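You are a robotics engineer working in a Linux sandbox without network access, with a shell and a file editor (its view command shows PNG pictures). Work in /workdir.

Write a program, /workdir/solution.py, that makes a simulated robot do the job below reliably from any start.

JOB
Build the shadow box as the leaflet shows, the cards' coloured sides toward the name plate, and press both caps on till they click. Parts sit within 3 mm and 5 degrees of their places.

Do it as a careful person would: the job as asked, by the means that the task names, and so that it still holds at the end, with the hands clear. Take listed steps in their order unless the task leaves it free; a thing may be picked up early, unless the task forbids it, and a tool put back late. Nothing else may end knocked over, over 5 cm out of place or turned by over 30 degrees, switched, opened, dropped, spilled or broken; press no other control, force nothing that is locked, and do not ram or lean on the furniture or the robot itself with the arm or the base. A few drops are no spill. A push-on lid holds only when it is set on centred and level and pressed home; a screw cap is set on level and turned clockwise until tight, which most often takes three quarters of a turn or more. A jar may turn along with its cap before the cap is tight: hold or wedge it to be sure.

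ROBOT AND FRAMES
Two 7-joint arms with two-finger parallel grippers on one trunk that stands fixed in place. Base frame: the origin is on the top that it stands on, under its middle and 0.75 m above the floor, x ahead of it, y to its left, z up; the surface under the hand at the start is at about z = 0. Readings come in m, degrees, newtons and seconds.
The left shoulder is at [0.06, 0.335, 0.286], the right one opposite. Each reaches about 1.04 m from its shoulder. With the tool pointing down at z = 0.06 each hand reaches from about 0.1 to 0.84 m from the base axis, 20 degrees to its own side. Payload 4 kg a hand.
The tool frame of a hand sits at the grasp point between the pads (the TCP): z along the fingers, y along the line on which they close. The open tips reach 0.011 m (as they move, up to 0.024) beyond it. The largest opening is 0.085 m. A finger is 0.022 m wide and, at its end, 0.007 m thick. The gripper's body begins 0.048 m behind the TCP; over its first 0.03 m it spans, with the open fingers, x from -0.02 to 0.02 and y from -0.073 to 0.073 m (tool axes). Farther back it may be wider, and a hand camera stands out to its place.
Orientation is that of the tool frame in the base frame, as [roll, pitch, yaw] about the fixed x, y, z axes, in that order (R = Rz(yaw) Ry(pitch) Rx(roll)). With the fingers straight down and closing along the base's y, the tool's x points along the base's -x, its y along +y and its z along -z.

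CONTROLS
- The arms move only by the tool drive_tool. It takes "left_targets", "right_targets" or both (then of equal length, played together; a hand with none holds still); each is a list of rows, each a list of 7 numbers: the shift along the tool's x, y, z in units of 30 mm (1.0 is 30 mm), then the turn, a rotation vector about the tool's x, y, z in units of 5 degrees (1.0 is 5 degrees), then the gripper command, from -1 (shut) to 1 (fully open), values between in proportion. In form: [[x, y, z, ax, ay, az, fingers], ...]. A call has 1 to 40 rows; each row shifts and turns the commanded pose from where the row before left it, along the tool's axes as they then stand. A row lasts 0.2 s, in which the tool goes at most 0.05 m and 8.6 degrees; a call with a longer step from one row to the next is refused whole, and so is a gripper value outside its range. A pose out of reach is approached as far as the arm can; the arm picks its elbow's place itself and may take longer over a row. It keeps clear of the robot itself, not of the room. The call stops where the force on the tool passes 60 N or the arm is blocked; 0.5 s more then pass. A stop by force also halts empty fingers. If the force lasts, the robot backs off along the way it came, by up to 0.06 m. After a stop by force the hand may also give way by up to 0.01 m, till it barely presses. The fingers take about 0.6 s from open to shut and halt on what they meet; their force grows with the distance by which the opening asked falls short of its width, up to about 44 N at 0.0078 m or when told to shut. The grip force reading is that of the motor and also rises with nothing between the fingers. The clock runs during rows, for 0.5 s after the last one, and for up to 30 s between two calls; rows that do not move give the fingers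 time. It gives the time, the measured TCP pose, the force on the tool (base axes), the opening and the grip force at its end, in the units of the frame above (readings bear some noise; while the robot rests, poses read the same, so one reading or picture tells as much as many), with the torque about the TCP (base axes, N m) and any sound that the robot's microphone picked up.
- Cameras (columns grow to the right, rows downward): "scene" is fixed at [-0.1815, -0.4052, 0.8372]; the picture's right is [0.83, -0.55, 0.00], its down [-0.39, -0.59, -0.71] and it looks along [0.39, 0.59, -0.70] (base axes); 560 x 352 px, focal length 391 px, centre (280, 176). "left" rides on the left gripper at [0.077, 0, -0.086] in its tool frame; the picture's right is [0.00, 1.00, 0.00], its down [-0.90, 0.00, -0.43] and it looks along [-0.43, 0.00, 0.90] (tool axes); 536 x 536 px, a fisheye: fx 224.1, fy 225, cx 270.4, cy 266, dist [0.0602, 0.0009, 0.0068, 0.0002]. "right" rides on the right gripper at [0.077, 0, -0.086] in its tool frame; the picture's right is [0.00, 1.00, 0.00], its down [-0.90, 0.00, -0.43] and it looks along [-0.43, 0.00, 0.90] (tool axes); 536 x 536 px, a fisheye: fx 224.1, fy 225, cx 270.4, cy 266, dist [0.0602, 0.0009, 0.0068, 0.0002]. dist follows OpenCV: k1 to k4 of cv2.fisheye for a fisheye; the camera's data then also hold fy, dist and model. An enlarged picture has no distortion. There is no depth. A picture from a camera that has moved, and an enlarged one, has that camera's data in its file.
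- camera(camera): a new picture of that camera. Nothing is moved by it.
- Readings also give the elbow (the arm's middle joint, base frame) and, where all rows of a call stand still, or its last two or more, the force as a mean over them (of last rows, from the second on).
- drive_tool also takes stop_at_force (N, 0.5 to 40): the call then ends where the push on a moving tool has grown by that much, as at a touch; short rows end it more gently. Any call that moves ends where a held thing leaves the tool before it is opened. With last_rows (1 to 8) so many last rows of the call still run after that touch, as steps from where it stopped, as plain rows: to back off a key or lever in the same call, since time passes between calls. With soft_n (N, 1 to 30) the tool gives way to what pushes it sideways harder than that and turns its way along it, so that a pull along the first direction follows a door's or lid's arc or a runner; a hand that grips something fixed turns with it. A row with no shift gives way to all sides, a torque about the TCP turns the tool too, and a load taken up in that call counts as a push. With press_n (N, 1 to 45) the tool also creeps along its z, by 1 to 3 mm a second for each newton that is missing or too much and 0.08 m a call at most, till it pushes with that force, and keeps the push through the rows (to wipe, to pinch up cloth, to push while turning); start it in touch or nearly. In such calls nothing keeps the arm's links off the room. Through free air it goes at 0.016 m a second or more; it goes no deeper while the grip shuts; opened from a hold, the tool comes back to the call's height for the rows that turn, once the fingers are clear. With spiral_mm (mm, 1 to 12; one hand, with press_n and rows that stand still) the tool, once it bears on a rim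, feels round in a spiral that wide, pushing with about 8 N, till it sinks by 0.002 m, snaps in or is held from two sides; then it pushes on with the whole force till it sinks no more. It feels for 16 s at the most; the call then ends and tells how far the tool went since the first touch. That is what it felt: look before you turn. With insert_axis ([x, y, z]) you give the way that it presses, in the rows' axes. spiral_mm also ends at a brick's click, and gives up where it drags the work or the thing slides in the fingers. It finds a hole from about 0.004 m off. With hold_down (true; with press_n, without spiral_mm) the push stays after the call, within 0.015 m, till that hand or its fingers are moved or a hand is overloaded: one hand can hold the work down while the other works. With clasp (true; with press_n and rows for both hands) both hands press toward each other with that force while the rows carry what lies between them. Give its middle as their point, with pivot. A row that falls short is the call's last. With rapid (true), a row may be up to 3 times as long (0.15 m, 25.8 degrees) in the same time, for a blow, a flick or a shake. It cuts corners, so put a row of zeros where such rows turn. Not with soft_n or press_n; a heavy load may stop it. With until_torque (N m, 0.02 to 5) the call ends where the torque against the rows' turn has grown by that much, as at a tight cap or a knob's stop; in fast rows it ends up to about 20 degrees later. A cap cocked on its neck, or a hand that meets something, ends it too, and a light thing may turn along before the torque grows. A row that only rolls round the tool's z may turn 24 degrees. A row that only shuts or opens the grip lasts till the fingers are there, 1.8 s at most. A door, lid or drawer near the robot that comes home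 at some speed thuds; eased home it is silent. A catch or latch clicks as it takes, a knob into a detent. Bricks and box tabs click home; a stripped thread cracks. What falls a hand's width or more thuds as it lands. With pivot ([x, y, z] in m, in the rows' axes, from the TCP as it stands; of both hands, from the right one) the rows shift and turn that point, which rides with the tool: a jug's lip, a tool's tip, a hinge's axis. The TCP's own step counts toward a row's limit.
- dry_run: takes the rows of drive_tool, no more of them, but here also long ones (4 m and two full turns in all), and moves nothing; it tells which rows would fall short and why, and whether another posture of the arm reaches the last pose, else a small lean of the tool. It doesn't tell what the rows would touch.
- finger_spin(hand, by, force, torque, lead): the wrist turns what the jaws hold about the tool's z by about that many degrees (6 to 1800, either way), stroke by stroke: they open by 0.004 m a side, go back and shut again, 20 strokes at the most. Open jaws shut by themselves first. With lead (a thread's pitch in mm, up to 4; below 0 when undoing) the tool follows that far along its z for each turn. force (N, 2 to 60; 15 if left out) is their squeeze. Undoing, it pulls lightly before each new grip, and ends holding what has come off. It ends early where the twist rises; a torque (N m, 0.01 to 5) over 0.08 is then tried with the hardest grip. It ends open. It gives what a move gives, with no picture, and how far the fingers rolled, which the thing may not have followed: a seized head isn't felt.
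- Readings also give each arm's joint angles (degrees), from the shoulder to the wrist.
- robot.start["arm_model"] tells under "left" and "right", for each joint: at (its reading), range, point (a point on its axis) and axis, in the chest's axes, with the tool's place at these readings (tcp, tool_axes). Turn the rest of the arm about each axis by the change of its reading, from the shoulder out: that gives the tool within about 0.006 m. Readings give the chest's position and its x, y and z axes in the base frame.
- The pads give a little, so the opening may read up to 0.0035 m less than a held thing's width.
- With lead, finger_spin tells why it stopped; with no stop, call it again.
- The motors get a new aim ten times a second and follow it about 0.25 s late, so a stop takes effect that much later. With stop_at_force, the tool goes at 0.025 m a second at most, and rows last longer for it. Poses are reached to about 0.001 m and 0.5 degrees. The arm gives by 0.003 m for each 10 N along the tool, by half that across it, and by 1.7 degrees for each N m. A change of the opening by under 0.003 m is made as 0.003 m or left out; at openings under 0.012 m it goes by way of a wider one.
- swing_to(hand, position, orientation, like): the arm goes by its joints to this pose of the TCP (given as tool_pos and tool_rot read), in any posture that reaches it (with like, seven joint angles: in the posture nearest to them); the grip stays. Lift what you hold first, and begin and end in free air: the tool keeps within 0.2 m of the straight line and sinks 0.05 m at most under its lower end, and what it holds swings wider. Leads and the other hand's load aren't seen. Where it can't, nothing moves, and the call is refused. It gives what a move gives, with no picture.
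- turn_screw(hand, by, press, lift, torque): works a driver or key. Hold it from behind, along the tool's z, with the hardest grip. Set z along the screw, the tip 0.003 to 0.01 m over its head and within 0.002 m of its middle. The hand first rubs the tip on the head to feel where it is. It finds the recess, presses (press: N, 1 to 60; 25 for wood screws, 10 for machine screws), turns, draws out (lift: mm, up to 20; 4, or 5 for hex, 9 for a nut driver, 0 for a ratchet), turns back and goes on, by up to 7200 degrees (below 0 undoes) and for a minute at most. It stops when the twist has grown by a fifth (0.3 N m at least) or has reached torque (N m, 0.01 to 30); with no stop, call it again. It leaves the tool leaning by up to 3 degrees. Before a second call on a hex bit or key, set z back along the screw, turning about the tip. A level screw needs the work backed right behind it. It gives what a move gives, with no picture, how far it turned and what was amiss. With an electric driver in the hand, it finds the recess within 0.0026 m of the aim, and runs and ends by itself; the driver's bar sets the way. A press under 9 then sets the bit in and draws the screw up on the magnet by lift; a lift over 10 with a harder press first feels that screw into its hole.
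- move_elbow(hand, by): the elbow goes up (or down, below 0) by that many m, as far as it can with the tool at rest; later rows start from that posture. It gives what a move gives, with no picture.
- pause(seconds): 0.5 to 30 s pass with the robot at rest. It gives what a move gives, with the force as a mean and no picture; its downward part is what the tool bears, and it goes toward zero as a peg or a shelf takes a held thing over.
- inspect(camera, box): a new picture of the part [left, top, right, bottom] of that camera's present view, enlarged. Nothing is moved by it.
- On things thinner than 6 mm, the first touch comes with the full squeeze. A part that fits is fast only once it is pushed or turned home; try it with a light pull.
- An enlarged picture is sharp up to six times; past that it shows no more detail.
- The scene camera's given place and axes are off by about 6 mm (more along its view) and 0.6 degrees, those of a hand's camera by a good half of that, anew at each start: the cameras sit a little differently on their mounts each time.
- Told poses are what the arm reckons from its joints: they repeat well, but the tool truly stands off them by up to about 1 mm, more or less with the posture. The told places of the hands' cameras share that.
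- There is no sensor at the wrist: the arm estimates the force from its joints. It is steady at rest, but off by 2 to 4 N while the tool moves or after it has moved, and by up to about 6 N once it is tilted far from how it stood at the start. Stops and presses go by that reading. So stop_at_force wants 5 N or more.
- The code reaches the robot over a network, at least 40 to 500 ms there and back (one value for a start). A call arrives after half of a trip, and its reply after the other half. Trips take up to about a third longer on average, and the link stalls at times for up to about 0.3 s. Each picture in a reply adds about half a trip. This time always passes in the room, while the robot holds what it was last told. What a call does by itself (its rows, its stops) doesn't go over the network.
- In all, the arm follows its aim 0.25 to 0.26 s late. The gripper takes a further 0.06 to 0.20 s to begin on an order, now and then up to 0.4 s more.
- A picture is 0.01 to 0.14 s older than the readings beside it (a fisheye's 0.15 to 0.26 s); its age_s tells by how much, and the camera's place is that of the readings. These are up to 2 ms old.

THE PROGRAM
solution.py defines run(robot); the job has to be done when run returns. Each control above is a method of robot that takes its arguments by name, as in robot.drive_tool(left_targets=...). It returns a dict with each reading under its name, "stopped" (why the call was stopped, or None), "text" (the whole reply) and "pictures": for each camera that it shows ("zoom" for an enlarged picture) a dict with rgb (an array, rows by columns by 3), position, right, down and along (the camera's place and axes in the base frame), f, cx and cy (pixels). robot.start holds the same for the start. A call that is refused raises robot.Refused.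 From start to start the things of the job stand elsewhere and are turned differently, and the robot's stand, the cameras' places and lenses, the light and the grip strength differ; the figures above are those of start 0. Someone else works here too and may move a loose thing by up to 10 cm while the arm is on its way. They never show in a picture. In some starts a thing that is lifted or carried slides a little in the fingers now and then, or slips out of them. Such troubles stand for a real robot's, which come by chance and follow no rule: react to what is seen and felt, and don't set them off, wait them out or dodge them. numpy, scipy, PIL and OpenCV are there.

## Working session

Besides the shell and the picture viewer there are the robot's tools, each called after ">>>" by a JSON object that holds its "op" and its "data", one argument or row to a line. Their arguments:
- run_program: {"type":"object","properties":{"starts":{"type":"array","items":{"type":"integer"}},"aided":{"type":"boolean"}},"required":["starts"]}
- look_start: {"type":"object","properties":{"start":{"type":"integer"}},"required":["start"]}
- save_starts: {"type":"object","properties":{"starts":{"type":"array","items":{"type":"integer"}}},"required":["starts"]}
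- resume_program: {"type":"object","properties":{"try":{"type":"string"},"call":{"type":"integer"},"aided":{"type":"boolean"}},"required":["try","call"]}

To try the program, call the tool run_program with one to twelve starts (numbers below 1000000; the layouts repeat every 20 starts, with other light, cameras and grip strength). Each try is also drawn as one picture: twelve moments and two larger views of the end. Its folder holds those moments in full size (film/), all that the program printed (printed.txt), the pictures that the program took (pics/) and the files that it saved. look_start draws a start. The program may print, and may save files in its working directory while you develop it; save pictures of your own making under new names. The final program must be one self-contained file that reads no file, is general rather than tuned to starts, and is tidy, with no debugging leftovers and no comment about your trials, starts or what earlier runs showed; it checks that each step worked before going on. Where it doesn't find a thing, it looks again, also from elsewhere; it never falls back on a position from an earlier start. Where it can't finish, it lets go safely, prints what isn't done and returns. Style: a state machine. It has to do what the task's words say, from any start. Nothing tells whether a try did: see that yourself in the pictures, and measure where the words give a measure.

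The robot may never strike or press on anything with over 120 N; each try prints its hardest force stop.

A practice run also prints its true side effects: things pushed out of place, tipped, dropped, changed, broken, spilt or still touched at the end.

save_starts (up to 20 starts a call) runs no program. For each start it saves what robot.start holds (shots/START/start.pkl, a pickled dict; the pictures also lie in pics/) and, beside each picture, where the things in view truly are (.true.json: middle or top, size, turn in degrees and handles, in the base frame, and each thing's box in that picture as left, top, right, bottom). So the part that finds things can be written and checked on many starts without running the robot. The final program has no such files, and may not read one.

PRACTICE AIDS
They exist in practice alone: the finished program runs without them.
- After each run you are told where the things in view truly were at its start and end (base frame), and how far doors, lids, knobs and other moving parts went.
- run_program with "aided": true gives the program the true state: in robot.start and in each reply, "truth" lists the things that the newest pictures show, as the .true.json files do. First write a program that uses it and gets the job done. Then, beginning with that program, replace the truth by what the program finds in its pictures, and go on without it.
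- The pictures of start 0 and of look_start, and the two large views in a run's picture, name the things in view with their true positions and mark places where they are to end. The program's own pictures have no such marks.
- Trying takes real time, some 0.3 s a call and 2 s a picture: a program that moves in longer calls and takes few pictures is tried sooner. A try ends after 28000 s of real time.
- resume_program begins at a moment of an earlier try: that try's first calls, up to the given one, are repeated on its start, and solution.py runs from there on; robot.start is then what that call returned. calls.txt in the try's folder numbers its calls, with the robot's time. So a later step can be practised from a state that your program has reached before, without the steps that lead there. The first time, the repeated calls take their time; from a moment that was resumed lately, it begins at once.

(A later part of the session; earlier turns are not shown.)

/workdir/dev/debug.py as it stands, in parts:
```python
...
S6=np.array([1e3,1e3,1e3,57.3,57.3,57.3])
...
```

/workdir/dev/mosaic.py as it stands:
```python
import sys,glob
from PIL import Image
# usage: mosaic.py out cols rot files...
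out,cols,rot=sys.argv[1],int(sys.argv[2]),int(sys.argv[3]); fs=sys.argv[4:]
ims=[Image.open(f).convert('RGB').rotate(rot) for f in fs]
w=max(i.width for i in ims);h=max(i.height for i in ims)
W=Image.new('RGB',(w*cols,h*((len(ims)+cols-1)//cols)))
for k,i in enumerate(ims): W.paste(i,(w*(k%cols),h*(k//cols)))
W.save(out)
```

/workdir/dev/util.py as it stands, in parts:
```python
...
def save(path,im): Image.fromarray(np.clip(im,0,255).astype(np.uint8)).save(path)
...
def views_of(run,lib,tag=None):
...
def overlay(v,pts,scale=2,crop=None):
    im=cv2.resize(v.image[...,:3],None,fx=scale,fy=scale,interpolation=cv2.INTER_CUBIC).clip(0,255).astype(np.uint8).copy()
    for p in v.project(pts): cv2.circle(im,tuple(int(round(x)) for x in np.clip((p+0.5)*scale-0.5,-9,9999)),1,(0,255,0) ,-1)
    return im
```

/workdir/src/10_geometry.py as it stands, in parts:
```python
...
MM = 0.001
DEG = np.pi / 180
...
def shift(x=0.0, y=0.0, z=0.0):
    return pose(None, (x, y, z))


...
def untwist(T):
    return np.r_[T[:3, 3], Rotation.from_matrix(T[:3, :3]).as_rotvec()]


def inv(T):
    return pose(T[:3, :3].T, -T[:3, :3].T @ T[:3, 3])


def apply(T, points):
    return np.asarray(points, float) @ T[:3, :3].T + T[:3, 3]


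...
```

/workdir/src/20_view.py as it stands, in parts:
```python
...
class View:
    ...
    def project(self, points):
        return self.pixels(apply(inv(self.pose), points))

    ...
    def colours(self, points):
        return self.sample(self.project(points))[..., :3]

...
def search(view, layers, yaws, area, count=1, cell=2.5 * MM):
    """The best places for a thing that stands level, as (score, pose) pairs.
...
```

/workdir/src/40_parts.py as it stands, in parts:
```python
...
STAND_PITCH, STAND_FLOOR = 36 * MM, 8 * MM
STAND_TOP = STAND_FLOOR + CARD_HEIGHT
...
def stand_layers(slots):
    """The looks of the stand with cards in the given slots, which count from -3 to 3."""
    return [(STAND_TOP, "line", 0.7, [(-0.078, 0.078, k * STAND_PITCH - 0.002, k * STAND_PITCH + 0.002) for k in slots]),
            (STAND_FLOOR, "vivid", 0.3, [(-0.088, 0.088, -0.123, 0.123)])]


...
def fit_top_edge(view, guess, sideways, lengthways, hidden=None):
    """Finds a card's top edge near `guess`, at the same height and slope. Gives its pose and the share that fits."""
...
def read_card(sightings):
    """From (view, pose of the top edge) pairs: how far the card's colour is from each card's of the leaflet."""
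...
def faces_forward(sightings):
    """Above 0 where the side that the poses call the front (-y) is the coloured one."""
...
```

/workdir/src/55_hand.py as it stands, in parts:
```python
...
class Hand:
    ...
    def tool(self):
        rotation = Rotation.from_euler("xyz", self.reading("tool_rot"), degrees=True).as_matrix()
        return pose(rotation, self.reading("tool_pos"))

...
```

```bash
cd /workdir; cut -c1-330 runs/010_start0/log.txt; echo; cut -c1-250 runs/010_start2/log.txt | tail -70
```

```text
find_frame 0.0 [array([  -0.3,   25.9,   42.2,   78.9,  -17.2,   81.6, -137.9]), array([ 49.1,  25.9,   0. ,  82. ,   0. ,  72.2, 130.8])]
   view 0 right
    search (0.53, array([210. , 117.5]), 80) (0.47, array([195., 120.]), 80) (0.43, array([277.5, 220. ]), -108)
   view 1 right
    search (0.73, array([208. , 119.5]), 80) (0.52, array([192. , 123.5]), 80) (0.5, array([228. , 115.5]), -100)
    fit_outline frame_outline [  4.13   2.11 -10.02  -0.2    0.31  -0.61] 0.99
    fit_outline frame_outline [  3.11   4.69 -10.01  -0.19   0.33  -0.6 ] 0.73
    fit_outline frame_outline [-3.51 -3.05 -7.99  0.23 -0.22 -0.62] 0.52
   view 2 right
    fit_outline frame_outline [ 0.49 -0.34 -8.19 -0.23  0.32  0.06] 1.0
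    solve_mount [ 0.    1.91 -7.82  0.33  0.15  0.04] [205.95 126.73] 79.45 
   view 3 right
    fit_outline frame_outline [ 1.59 -2.53 -0.07 -0.08  0.02 -0.02] 0.95
    solve_mount [ 1.87  1.19 -8.12  0.35  0.16  0.12] [206.61 128.84] 79.36 
   view 4 right
    fit_outline frame_outline [-0.28  0.62 -0.14  0.08  0.06  0.01] 0.97
    solve_mount [ 1.84  1.1  -8.22  0.35  0.16  0.04] [206.45 128.73] 79.44 
   view 5 right
    fit_outline frame_outline [-0.18  0.26 -0.14  0.05  0.19 -0.1 ] 0.97
    solve_mount [ 1.95  1.34 -8.19  0.4   0.16 -0.01] [206.42 128.8 ] 79.46 [array([ 0.03, -0.03,  0.1 ,  0.04, -0.01,  0.03]), array([-0.01, -0.17, -0.05, -0.04,  0.08,  0.01]), array([-0.12,  0.13, -0.06,  0.01,  0.06,  0.03]), array([ 0.11,  0.06, -0.11,  0.04,  0.14, -0.08])]
survey_cards 34.7 [array([ 59.5,  23.4, -21.6,  80.7,   8.6,  77.3, -41.4])]
   view 6 left
    fit_outline frame_outline [-3.25 -0.93 -3.95  0.16  0.11 -0.21] 1.0
    solve_mount [ 0.    0.9  -3.78 -0.17  0.07  0.02] [207.95 125.93] 79.25 
   view 7 left
    fit_outline frame_outline [-0.48  3.34 -0.18 -0.01  0.05 -0.05] 0.15
   view 8 left
    fit_outline frame_outline [-1.42  1.08 -8.11 -0.01 -0.03  0.06] 0.15
   view 9 left
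    fit_outline frame_outline [ 3.62 -0.68 10.95  0.16  0.33 -0.08] 0.28
Traceback (most recent call last):
  File "solution.py", line 1035, in run
    try: state=state()
               ~~~~~^^
  File "solution.py", line 919, in survey_cards
    self.use(hand)
    ~~~~~~~~^^^^^^
  File "solution.py", line 877, in use
    self.calibrate(hand)
    ~~~~~~~~~~~~~~^^^^^^
  File "solution.py", line 911, in calibrate
    raise Trouble(f"the {hand.side} camera doesn't see the frame well")
<run_path>.Trouble: the left camera doesn't see the frame well


    fit_outline frame_outline [-0.53  1.79  3.06 -0.13  0.14 -0.27] 0.99
    solve_mount [-0.   -0.71  2.94 -0.08 -0.15 -0.04] [229.97  49.15] -104.44 
   view 7 left
    fit_outline frame_outline [-0.87 -4.04 -0.74  0.01 -0.08 -0.11] 0.96
    solve_mount [ 0.49 -2.95  2.26 -0.1  -0.2   0.05] [227.72  49.51] -104.59 
   view 8 left
    fit_outline frame_outline [ 0.07 -0.71  0.5  -0.03 -0.1   0.15] 0.95
    solve_mount [ 0.46 -3.26  2.31 -0.13 -0.21 -0.03] [227.59  49.54] -104.47 
   view 9 left
    fit_outline frame_outline [ 0.24 -0.02  0.02  0.14 -0.1  -0.01] 0.98
    solve_mount [ 0.72 -3.29  2.29 -0.13 -0.23 -0.1 ] [227.49  49.54] -104.4 [array([ 0.06,  0.08,  0.07,  0.07, -0.06,  0.01]), array([ 0.01,  0.42, -0.2 , -0.  ,  0.01, -0.08]), array([-0.08, -0.35,  0.32,  0.08, -0.06,  0.08]), array([ 0.  , -0.14
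   view 10 left
    search (0.58, array([275., 315.]), 100)
   view 11 left
    search (0.48, array([277., 309.]), 100)
    fit_outline top_edge_outline [ 0.27 -0.76  0.    0.    0.    0.02] 0.55
    fit_outline top_edge_outline [0.04 0.11 0.   0.   0.   0.01] 1.0
    fit_outline top_edge_outline [ 0.21  0.11  0.    0.    0.   -0.19] 1.0
    fit_outline top_edge_outline [ 0.1  -0.44  0.    0.    0.    0.21] 0.65
    fit_outline top_edge_outline [-0.16 -0.73  0.    0.    0.    0.  ] 0.55
    fit_outline top_edge_outline [-0.02  0.09  0.    0.    0.    0.02] 1.0
    fit_outline top_edge_outline [-0.2   0.02  0.    0.    0.    0.01] 0.95
   view 12 left
    search (0.56, array([275., 313.]), 100)
    fit_outline top_edge_outline [-0.52  0.01  0.    0.    0.   -0.8 ] 0.38
    fit_outline top_edge_outline [-0.24  0.07  0.    0.    0.    0.2 ] 1.0
    fit_outline top_edge_outline [-0.32  0.2   0.    0.    0.    0.2 ] 1.0
    fit_outline top_edge_outline [-0.1   0.17  0.    0.    0.   -0.02] 1.0
    fit_outline top_edge_outline [-0.27 -0.5   0.    0.    0.    0.19] 0.57
    fit_outline top_edge_outline [-0.56  0.06  0.    0.    0.   -0.03] 0.99
    fit_outline top_edge_outline [-0.3  -0.01  0.    0.    0.    0.17] 0.99
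reach_card 78.5 [array([ 29.5, -20.9, -28.6, 125.4,  14.4,  76.3, -99.9])]
    make_plans 14 [('left', array([56.27,  0.  ,  7.19, -0.  , 28.  ,  0.  ]), -24, np.float64(0.0))]
pick_card 89.6 [array([ 50. ,  13.6,  -9.9, 131.5,  13.1,  62.5,  11.3])]
   view 13 left
    fit_outline top_edge_outline [-0.    0.06  0.    0.    0.    0.06] 0.71
    drive left {'stop_at_force': 10} None F [-0.5 -0.1 -0.3] gap 0.0218 err [-0.04  0.31 -0.   -0.2  -0.1  -0.  ] None
carry_card 98.3 [array([ 48. ,   1.5, -11.2, 117.8,  10. ,  87.2,  18.2])]
insert_card 100.9 [array([ 61.9,  32.3, -15. ,  75.6,  21.1,  98.2,  26.4])]
   view 14 left
    fit_outline frame_outline [-0.26  0.02  0.    0.    0.   -0.02] 0.93
frame 0.9270833333333334 [-0.26  0.02  0.    0.    0.   -0.02] held [ -46.43    0.1    32.61 -174.54    0.01   43.68]
   view 15 left
    drive left {'stop_at_force': 10} None F [ 1.2 -4.7  3.1] gap 0.0027 err [ 0.8  -0.35 -2.25  0.11  0.1  -0.16] None
force [ 1.2 -4.7  3.1] [ 2.32  0.29  2.1   0.35 -0.1   0.07]
   view 16 left
reach_card 112.9 [array([ 61.6,  37.3, -15. ,  83.8,  22.2,  85.9,  22. ])]
    make_plans 36 [('left', array([36.21,  0.  ,  9.18, -0.  , 15.  ,  0.  ]), -24, np.float64(0.0))]
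pick_card 119.4 [array([ 28.9,   8.7,  -0.2, 129.8,  14.8,  52.1,  41. ])]
   view 17 left
    fit_outline top_edge_outline [ 0.   -0.11  0.    0.    0.    0.03] 0.9
    drive left {'stop_at_force': 10} None F [-2.9 -2.7  0.4] gap 0.0218 err [-0.17 -0.09  0.09 -0.25  0.    0.18] None
carry_card 129.1 [array([ 28. ,  -2.3,  -1.6, 115.8,  11.8,  76.3,  47.4])]
insert_card 131.7 [array([ 52.1,  21.2, -20.1,  88.6,  15.1,  84.6,  29.5])]
   view 18 left
    fit_outline frame_outline [-0.25  0.57  0.    0.    0.    0.5 ] 0.95
frame 0.9534883720930233 [-0.25  0.57  0.    0.    0.    0.5 ] held [ -32.75    0.88   17.68 -178.43    0.61   23.49]
   view 19 left
    drive left {'stop_at_force': 10} stopped in row 3 (left hand): the force on the tool changed by as much as was asked; the commanded pose now lies on the row's line, as far along as the tool got F [-2.  -2.8 -0.7] gap 0.0031 err [ -6.07   0.78 -27
Traceback (most recent call last):
  File "solution.py", line 1035, in run
    try: state=state()
               ~~~~~^^
  File "solution.py", line 991, in insert_card
    hand.go(raised(hand.aim, -depth - 3 * MM), stop_at_force=10)
    ~~~~~~~^^^^^^^^^^^^^^^^^^^^^^^^^^^^^^^^^^^^^^^^^^^^^^^^^^^^^
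  File "solution.py", line 690, in go
    raise Trouble(f"the {self.side} hand was stopped: {stop}")
<run_path>.Trouble: the left hand was stopped: stopped in row 3 (left hand): the force on the tool changed by as much as was asked; the commanded pose now lies on the row's line, as far along as the tool got
```

View /workdir/runs/010_start2/film.png

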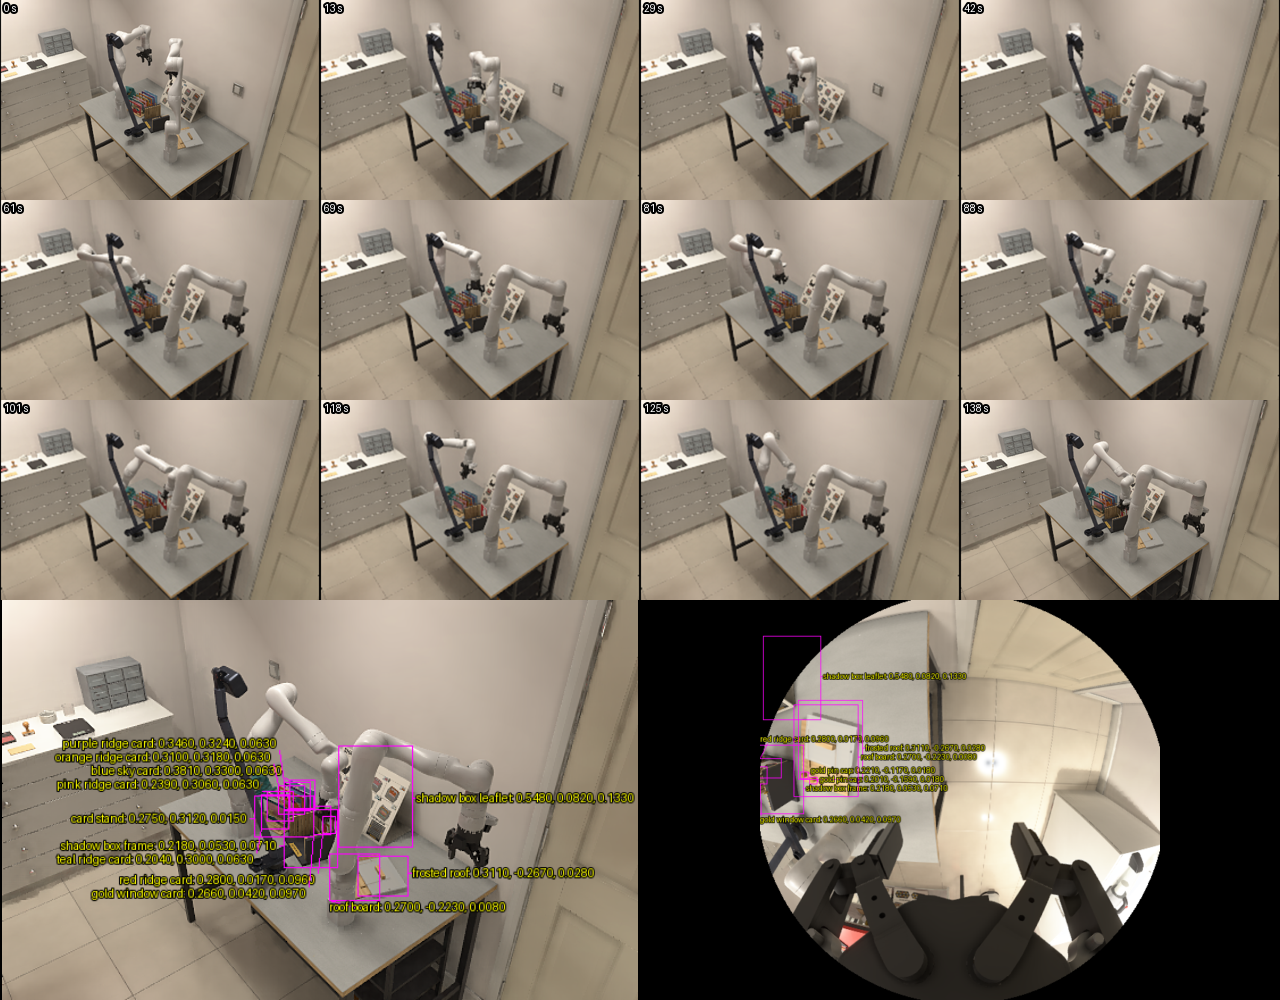

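```bash
cd /workdir && python3 dev/mosaic.py /tmp/m.png 3 0 $(ls runs/010_start2/pics/*zoom.png | tail -9)
```

```text
(no output)
```

View /tmp/m.png

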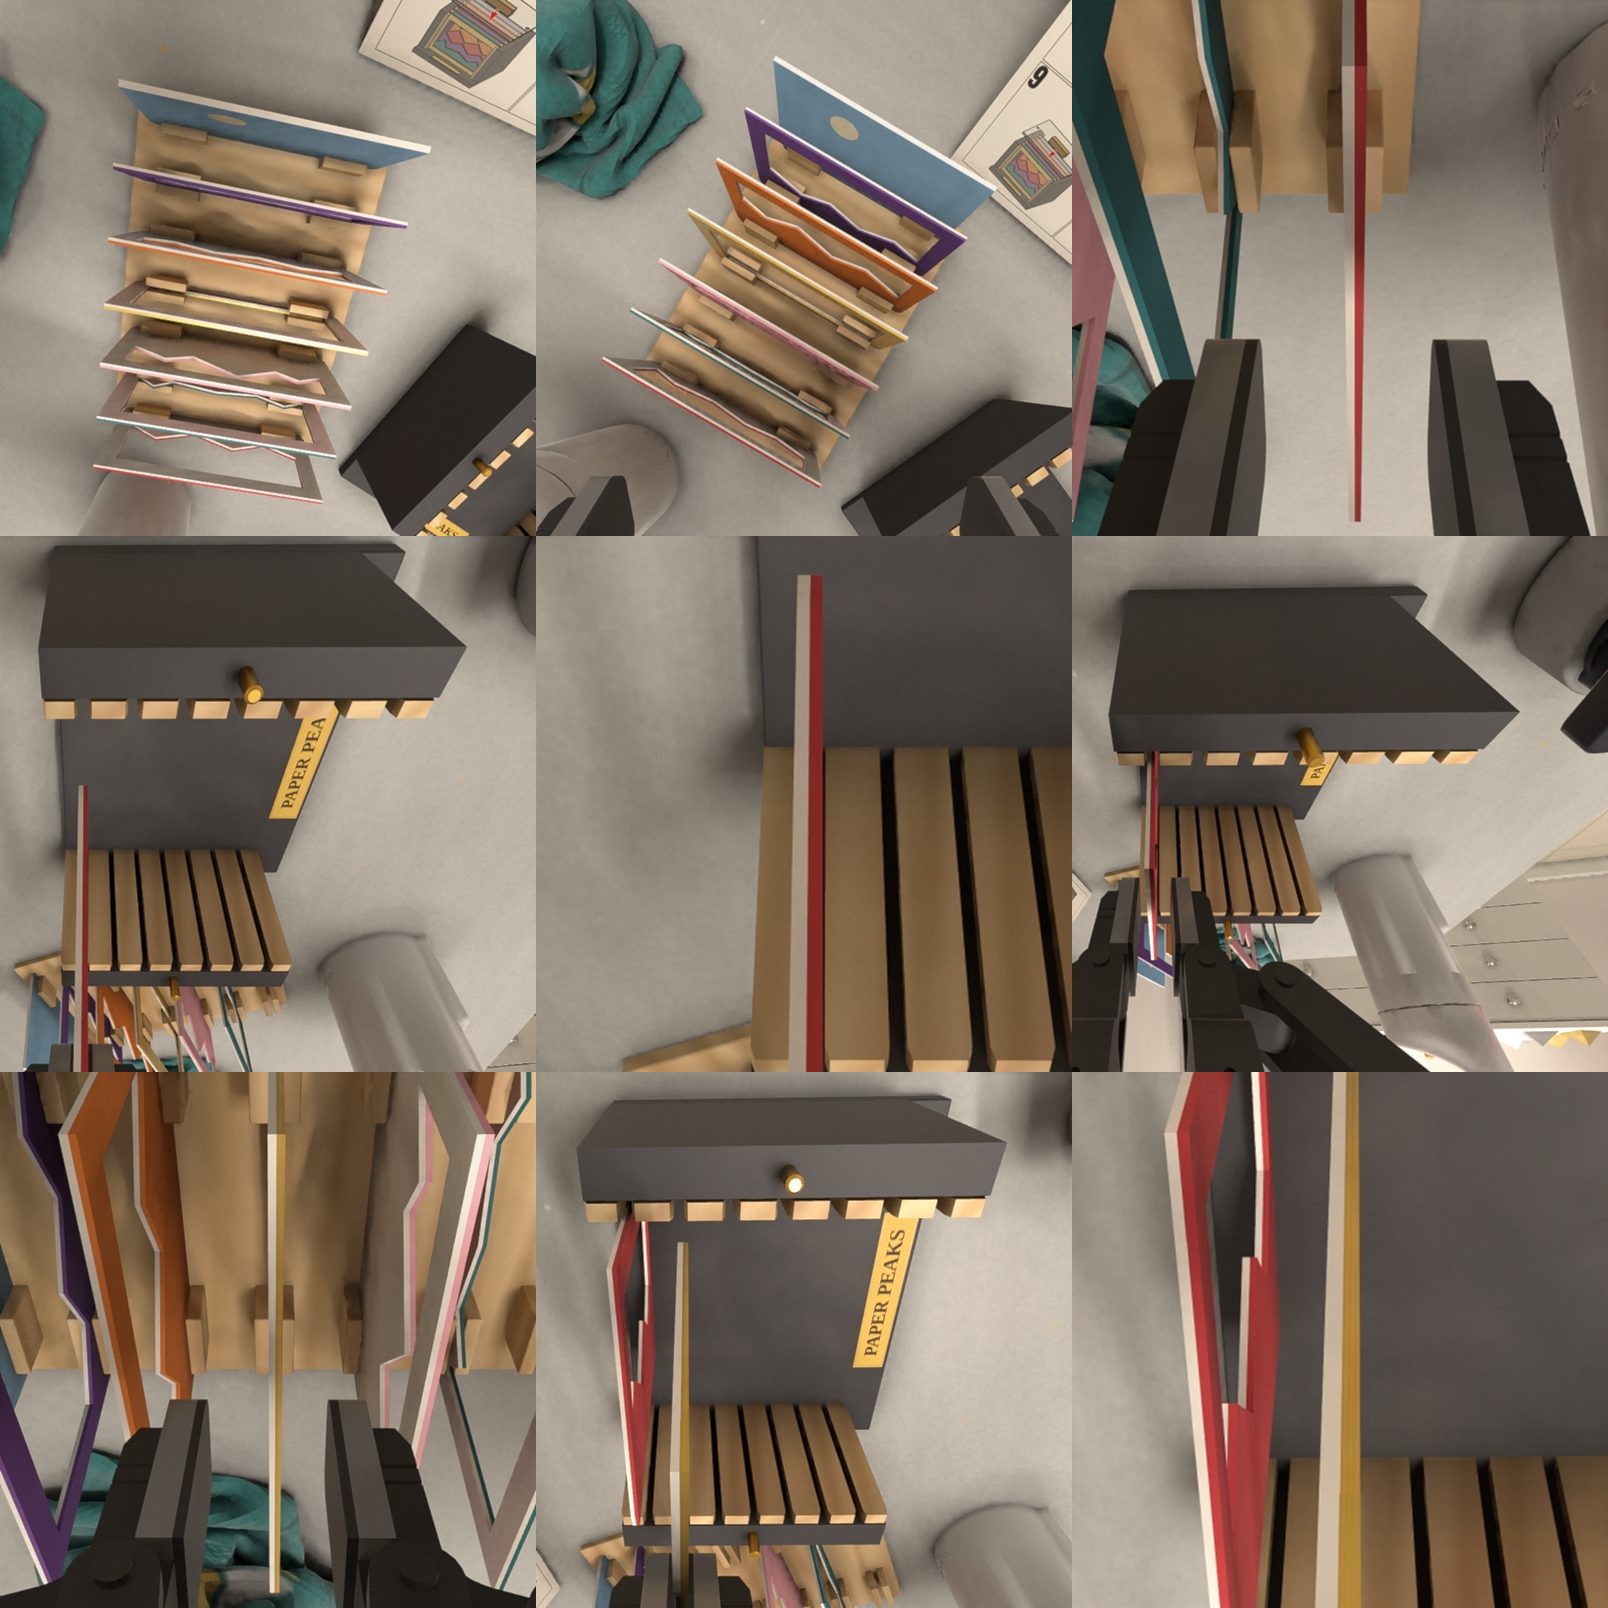

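```bash
cd /workdir && tail -32 runs/010_start2/calls.txt; grep -n "drive left" runs/010_start2/log.txt | cut -c1-400; ls runs/010_start2/film runs/010_start2/pics/*.png; python3 - <<'EOF'
from PIL import Image
import glob
fs=sorted(glob.glob('/workdir/runs/010_start2/pics/*zoom.png'))
a=Image.open(fs[-4]).crop((0,150,268,536)).resize((804,1158),Image.LANCZOS)
b=Image.open(fs[-2]).crop((20,100,288,486)).resize((804,1158),Image.LANCZOS)
W=Image.new('RGB',(1608,1158)); W.paste(a,(0,0)); W.paste(b,(804,0)); W.save('/tmp/m.png')
EOF
```

```text
54 94.0 s drive_tool
55 95.8 s drive_tool
56 97.0 s drive_tool
57 98.3 s drive_tool
58 100.9 s drive_tool
59 101.0 s inspect
60 101.2 s inspect
61 102.4 s drive_tool
62 103.4 s drive_tool
63 104.4 s drive_tool
64 109.7 s drive_tool
65 111.7 s drive_tool
66 112.9 s drive_tool
67 113.0 s inspect
68 115.0 s drive_tool
69 117.5 s swing_to
70 117.6 s dry_run
71 119.4 s drive_tool
72 119.5 s dry_run
73 120.8 s drive_tool
74 120.9 s inspect
75 122.2 s drive_tool
76 123.2 s drive_tool
77 124.8 s drive_tool
78 126.5 s drive_tool
79 127.7 s drive_tool
80 129.1 s drive_tool
81 131.7 s drive_tool
82 131.8 s inspect
83 131.9 s inspect
84 133.4 s drive_tool
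85 137.9 s drive_tool
59:    drive left {'stop_at_force': 10} None F [-0.5 -0.1 -0.3] gap 0.0218 err [-0.04  0.31 -0.   -0.2  -0.1  -0.  ] None
66:    drive left {'stop_at_force': 10} None F [ 1.2 -4.7  3.1] gap 0.0027 err [ 0.8  -0.35 -2.25  0.11  0.1  -0.16] None
74:    drive left {'stop_at_force': 10} None F [-2.9 -2.7  0.4] gap 0.0218 err [-0.17 -0.09  0.09 -0.25  0.    0.18] None
81:    drive left {'stop_at_force': 10} stopped in row 3 (left hand): the force on the tool changed by as much as was asked; the commanded pose now lies on the row's line, as far along as the tool got F [-2.  -2.8 -0.7] gap 0.0031 err [ -6.07   0.78 -27.28   0.11   0.     0.04] None
runs/010_start2/pics/000_left.png
runs/010_start2/pics/000_right.png
runs/010_start2/pics/000_scene.png
runs/010_start2/pics/005_right.png
runs/010_start2/pics/006_zoom.png
runs/010_start2/pics/009_zoom.png
runs/010_start2/pics/013_zoom.png
runs/010_start2/pics/019_zoom.png
runs/010_start2/pics/023_zoom.png
runs/010_start2/pics/031_zoom.png
runs/010_start2/pics/035_zoom.png
runs/010_start2/pics/038_zoom.png
runs/010_start2/pics/042_zoom.png
runs/010_start2/pics/047_left.png
runs/010_start2/pics/051_zoom.png
runs/010_start2/pics/054_zoom.png
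runs/010_start2/pics/063_zoom.png
runs/010_start2/pics/072_zoom.png
runs/010_start2/pics/073_zoom.png
runs/010_start2/pics/081_zoom.png
runs/010_start2/pics/089_zoom.png
runs/010_start2/pics/099_zoom.png
runs/010_start2/pics/100_zoom.png

runs/010_start2/film:
00_0s.png
01_13s.png
02_29s.png
03_42s.png
04_61s.png
05_69s.png
06_81s.png
07_88s.png
08_101s.png
09_118s.png
10_125s.png
11_138s.png
```

View /tmp/m.png

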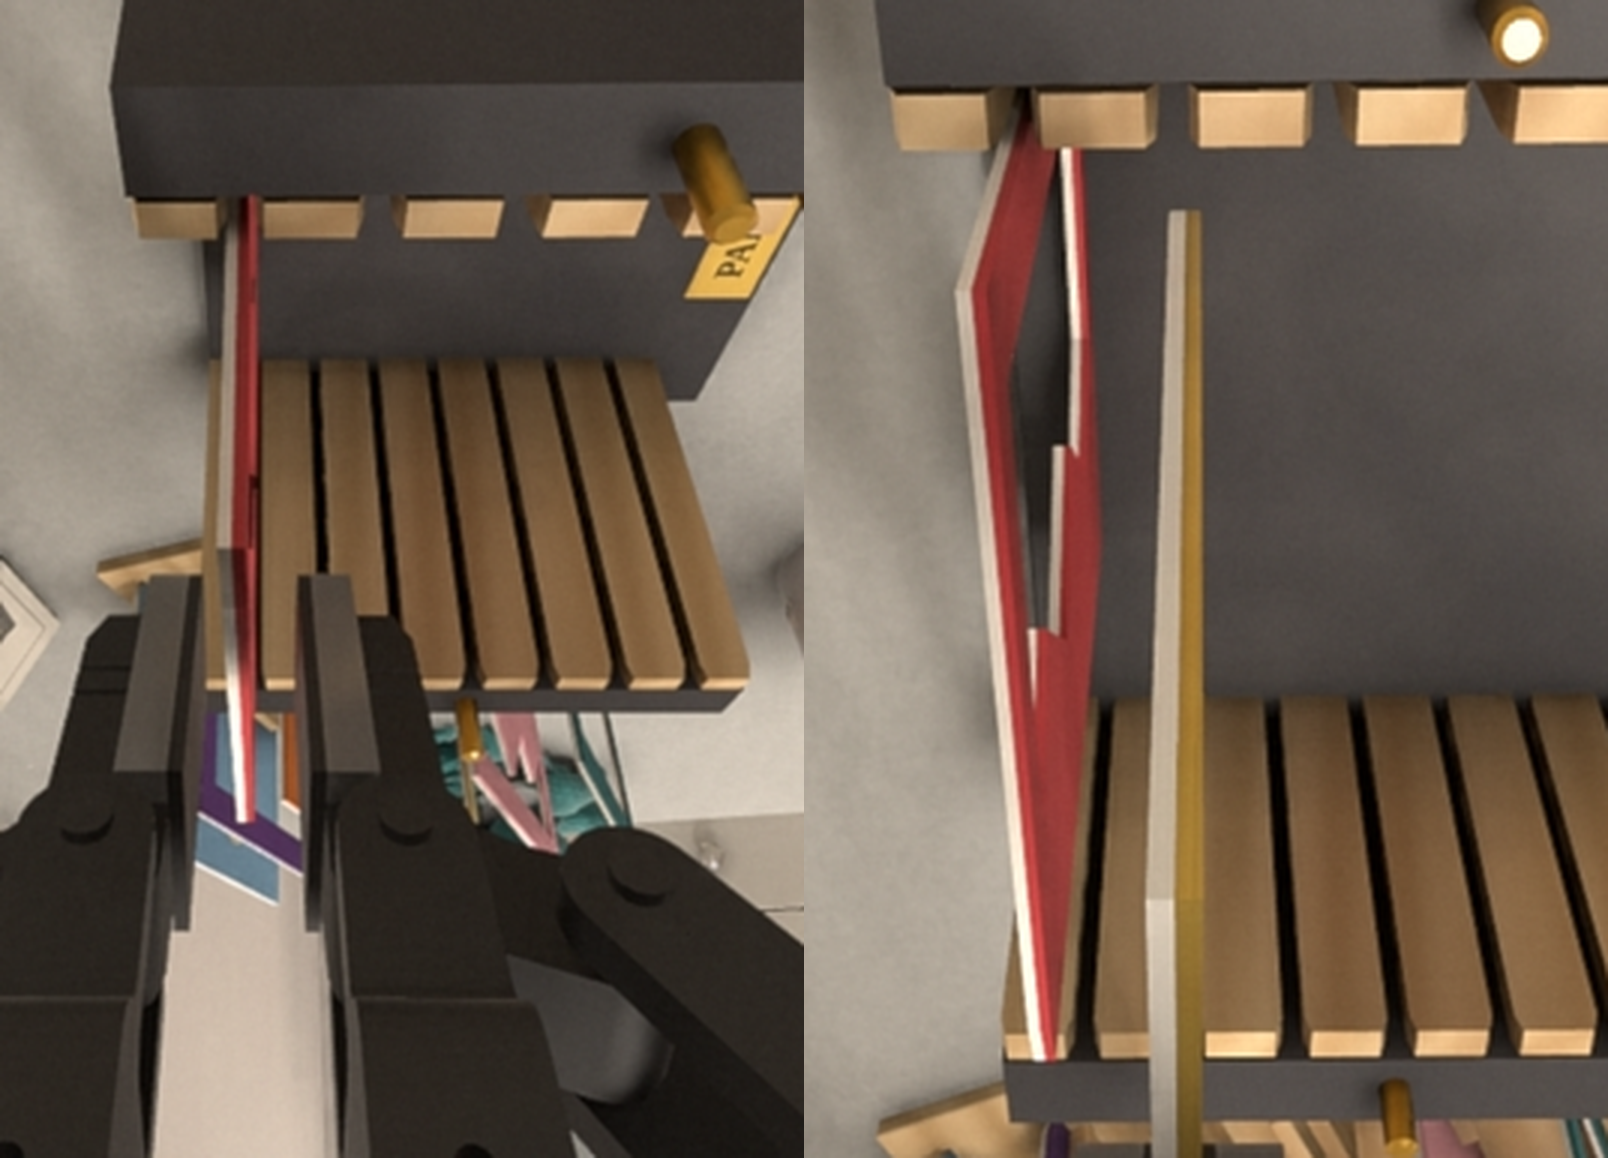

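```bash
cd /workdir && cat > dev/t_held.py <<'EOF'
import sys; sys.path.insert(0,'dev'); sys.path.insert(0,'.')
from util import *; from solution import *; import solution
np.set_printoptions(suppress=True,linewidth=170,precision=2)
V=views_of(sys.argv[1],solution,'insert_card')
ims=[]
for v in V:
    j=v.meta['job']; C=v.tool@j['held']
    print(v.file,untwist(C)*S6, apply(inv(C),v.eye)*1e3)
    pts=np.array([(x,y,z) for x in (-.08,.08) for y in (-.0015,0,.0015) for z in (0,-.11)])
    im=overlay(v,apply(C,pts),2)
    for p in v.project(apply(C,pts)): cv2.circle(im,tuple(int(round(x)) for x in np.clip((p+0.5)*2-0.5,-9,9999)),3,(0,255,0),1)
    ims.append(cv2.resize(im,(800,800)))
save('/tmp/m.png',np.vstack([np.hstack(ims[0:2]),np.hstack(ims[3:5])]))
V=views_of(sys.argv[1],solution,'survey')[-2:]
for v in V:
    sc,S=search(v,stand_layers(range(-3,4)),np.arange(90,110,1)*DEG,(0.1,0.6,0,0.6),cell=2*MM)[0]
    for k in range(7):
        T,sh=fit_top_edge(v,S@shift(y=(k-3)*STAND_PITCH,z=STAND_TOP),8*MM,8*MM)
        print('  ',k,(untwist(inv(S)@T)*S6).round(1),round(sh,2),read_card([(v,T)]).round(1),round(faces_forward([(v,T)]),2))
EOF
python3 dev/t_held.py runs/010_start2
```

```text
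runs/010_start2/pics/072_zoom.png [ 282.12   35.53  271.9     0.1    -0.31 -104.52] [164.54  -0.88  43.26]
runs/010_start2/pics/073_zoom.png [ 282.12   35.53  271.9     0.1    -0.31 -104.52] [164.54  -0.88  43.26]
runs/010_start2/pics/081_zoom.png [ 282.41   35.26  185.7    -0.03   -0.15 -104.42] [164.54  -0.88  43.26]
runs/010_start2/pics/099_zoom.png [ 263.28   40.69  272.6     0.     -0.   -104.1 ] [133.38  -0.97  68.55]
runs/010_start2/pics/100_zoom.png [ 263.28   40.69  272.6     0.     -0.   -104.1 ] [133.38  -0.97  68.55]
   0 [  -1.1 -107.2  118.     0.     0.    -0.4] 0.56 [14.8  4.9  4.9  5.9 11.3 13.3  3.9] -0.02
   1 [ -0.8 -72.9 118.    0.    0.   -0.4] 1.0 [14.   5.5  1.4  3.7 10.6 11.9  0.6] 0.0
   2 [ -0.6 -36.9 118.    0.    0.   -0.4] 1.0 [14.8  4.1  1.3  2.8  9.4 13.3  1.8] 0.0
   3 [ -0.2  -0.9 118.    0.    0.   -0.4] 0.65 [14.4  3.8  1.3  2.4  9.1 13.6  2.2] 0.01
   4 [ -0.   35.  118.    0.    0.   -0.4] 0.55 [14.6  4.8  1.2  3.3 10.1 12.6  1.2] 0.02
   5 [  0.1  71.1 118.    0.    0.   -0.4] 1.0 [14.   3.3  1.7  2.2  8.7 14.1  2.7] -0.03
   6 [  0.4 107.  118.    0.    0.   -0.4] 0.95 [13.2  6.   2.6  4.8 11.5 11.2  0.7] -0.15
   0 [   2.2 -108.7  118.     0.     0.    -0.4] 0.55 [14.1  4.9  3.2  4.7 11.  12.4  2. ] -0.04
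   1 [  2.4 -72.8 118.    0.    0.   -0.4] 1.0 [ 1.  12.1 14.5 13.1  6.2  1.7 12.6] -0.15
   2 [  2.8 -36.9 118.    0.    0.   -0.4] 1.0 [14.8  4.8  0.9  3.   9.8 12.8  1.4] -0.15
   3 [  3.   -0.9 118.    0.    0.   -0.4] 1.0 [14.6  4.5  1.8  3.5 10.1 12.7  1.4] -0.05
   4 [  3.3  34.9 118.    0.    0.   -0.4] 0.57 [14.2  5.4  1.2  3.5 10.4 12.1  0.9] 0.0
   5 [  3.5  70.9 118.    0.    0.   -0.4] 0.99 [15.   4.2  1.5  3.   9.7 13.1  1.7] 0.0
   6 [  3.8 106.9 118.    0.    0.   -0.4] 0.99 [11.6  7.5  4.1  6.4 13.2  9.7  2.1] -0.03
```

View /tmp/m.png

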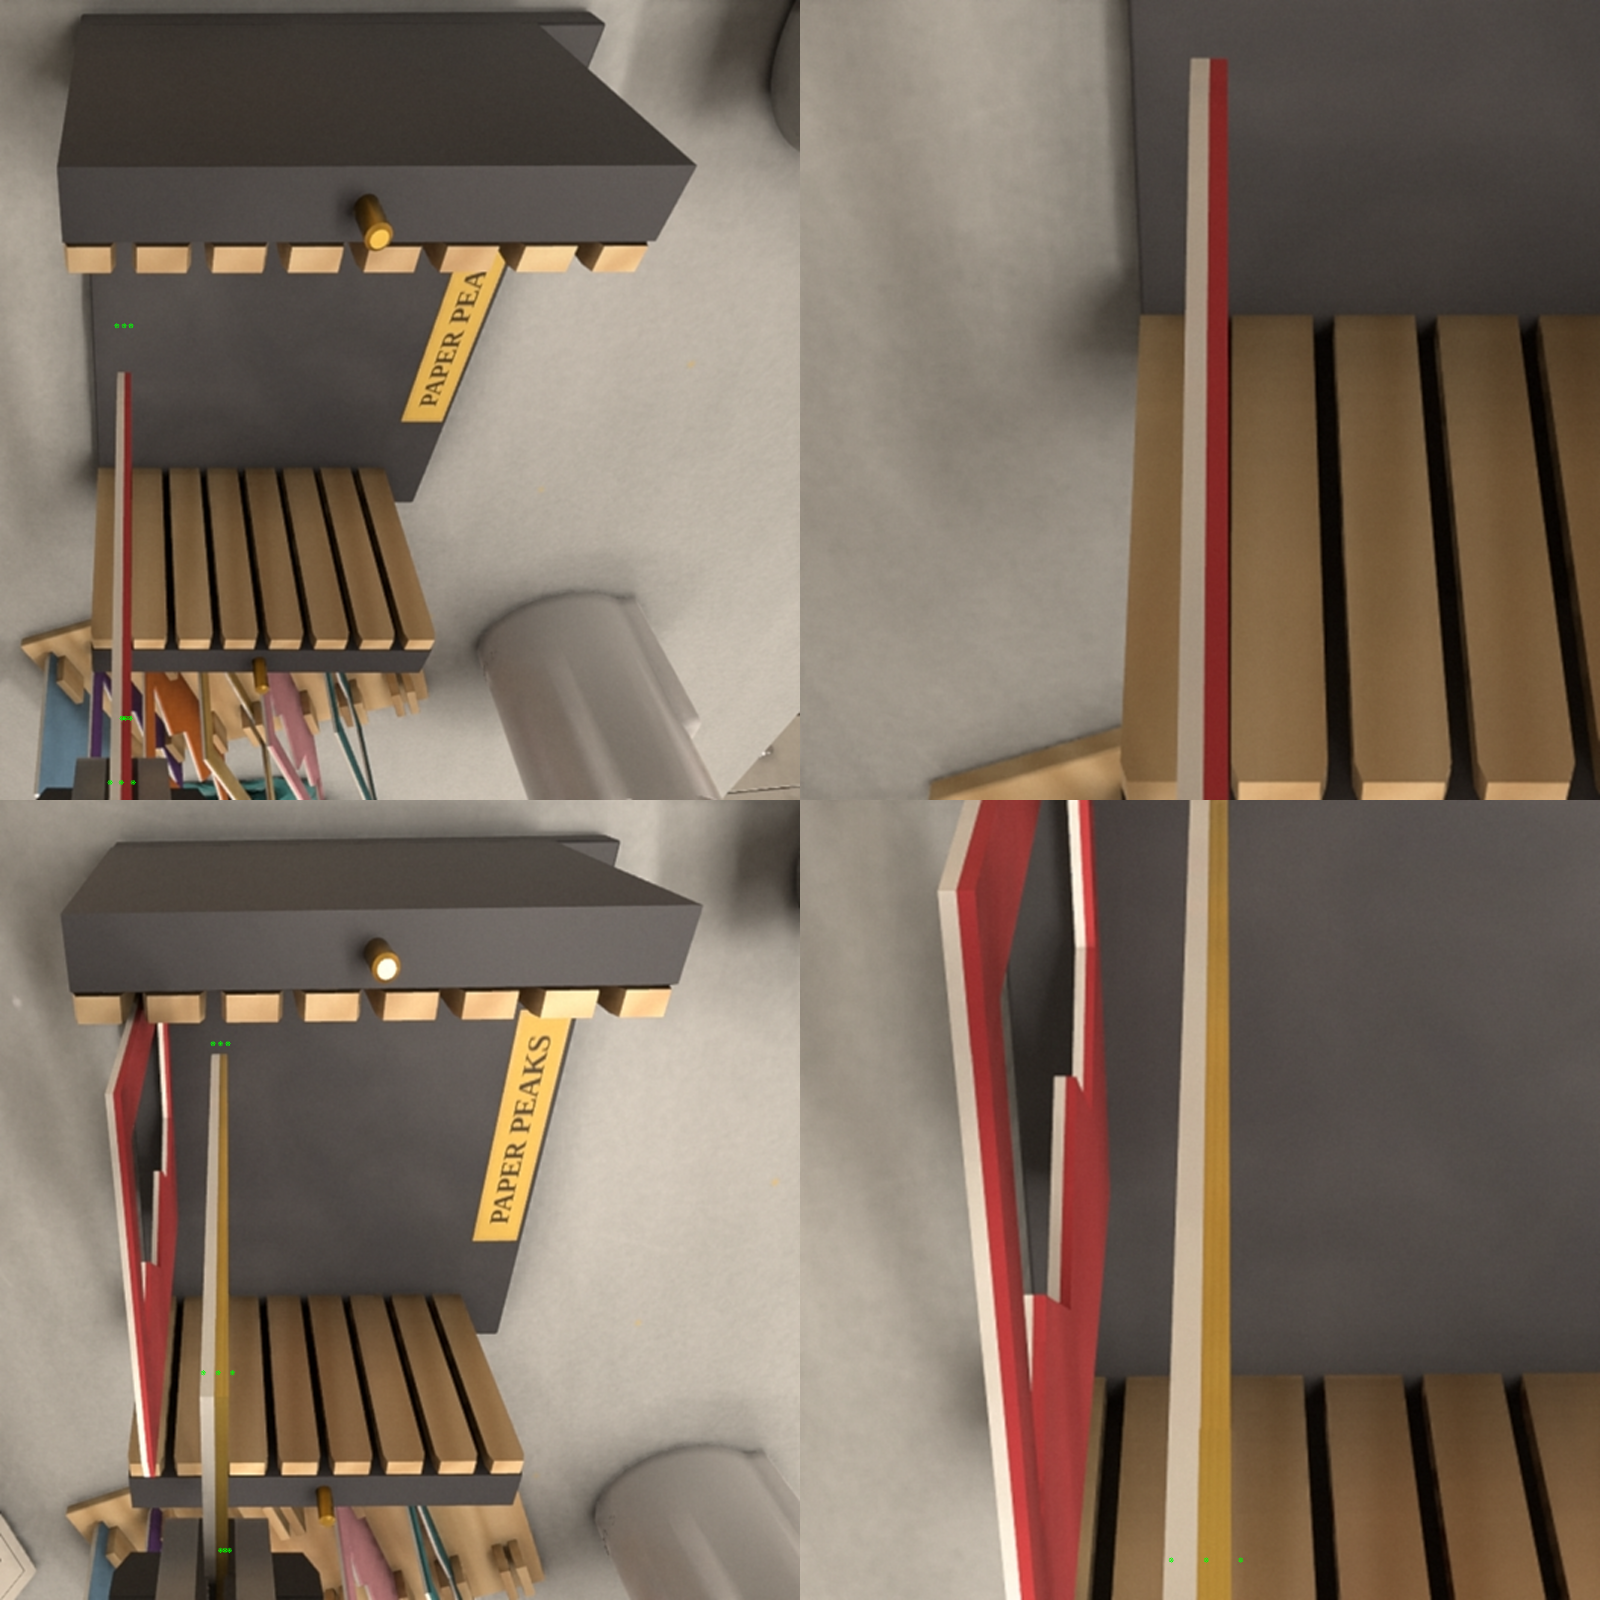

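```bash
cd /workdir && python3 - <<'EOF'
import sys; sys.path.insert(0,'dev'); sys.path.insert(0,'.')
from util import *; from solution import *; import solution
ims=[]
for run,tag in (('runs/010_start2','survey'),('runs/009_start1','stand'),('runs/009_start9','stand')):
  for v in views_of(run,solution,tag)[-2:]:
    sc,S=search(v,stand_layers(range(-3,4)),np.arange(-120,-60,1)*DEG,(0.1,0.6,0,0.6),cell=2*MM)[0]
    xs=np.arange(-100,100,0.75)*MM; ys=np.arange(-120,120,0.2)*MM
    P=np.dstack([*np.meshgrid(xs,ys),np.full((len(ys),len(xs)),STAND_TOP)])
    ims.append(v.colours(apply(S,P))); print(apply(inv(S),v.eye)*1e3)
save('/tmp/m.png',np.hstack(ims))
EOF
```

```text
[-14.28  60.58 410.95]
[ 30.13 -52.51 411.26]
[ -6.63 -73.4  428.07]
[-37.05  49.58 427.56]
[ 31.89 -62.09 427.77]
[-44.39  44.48 428.  ]
```

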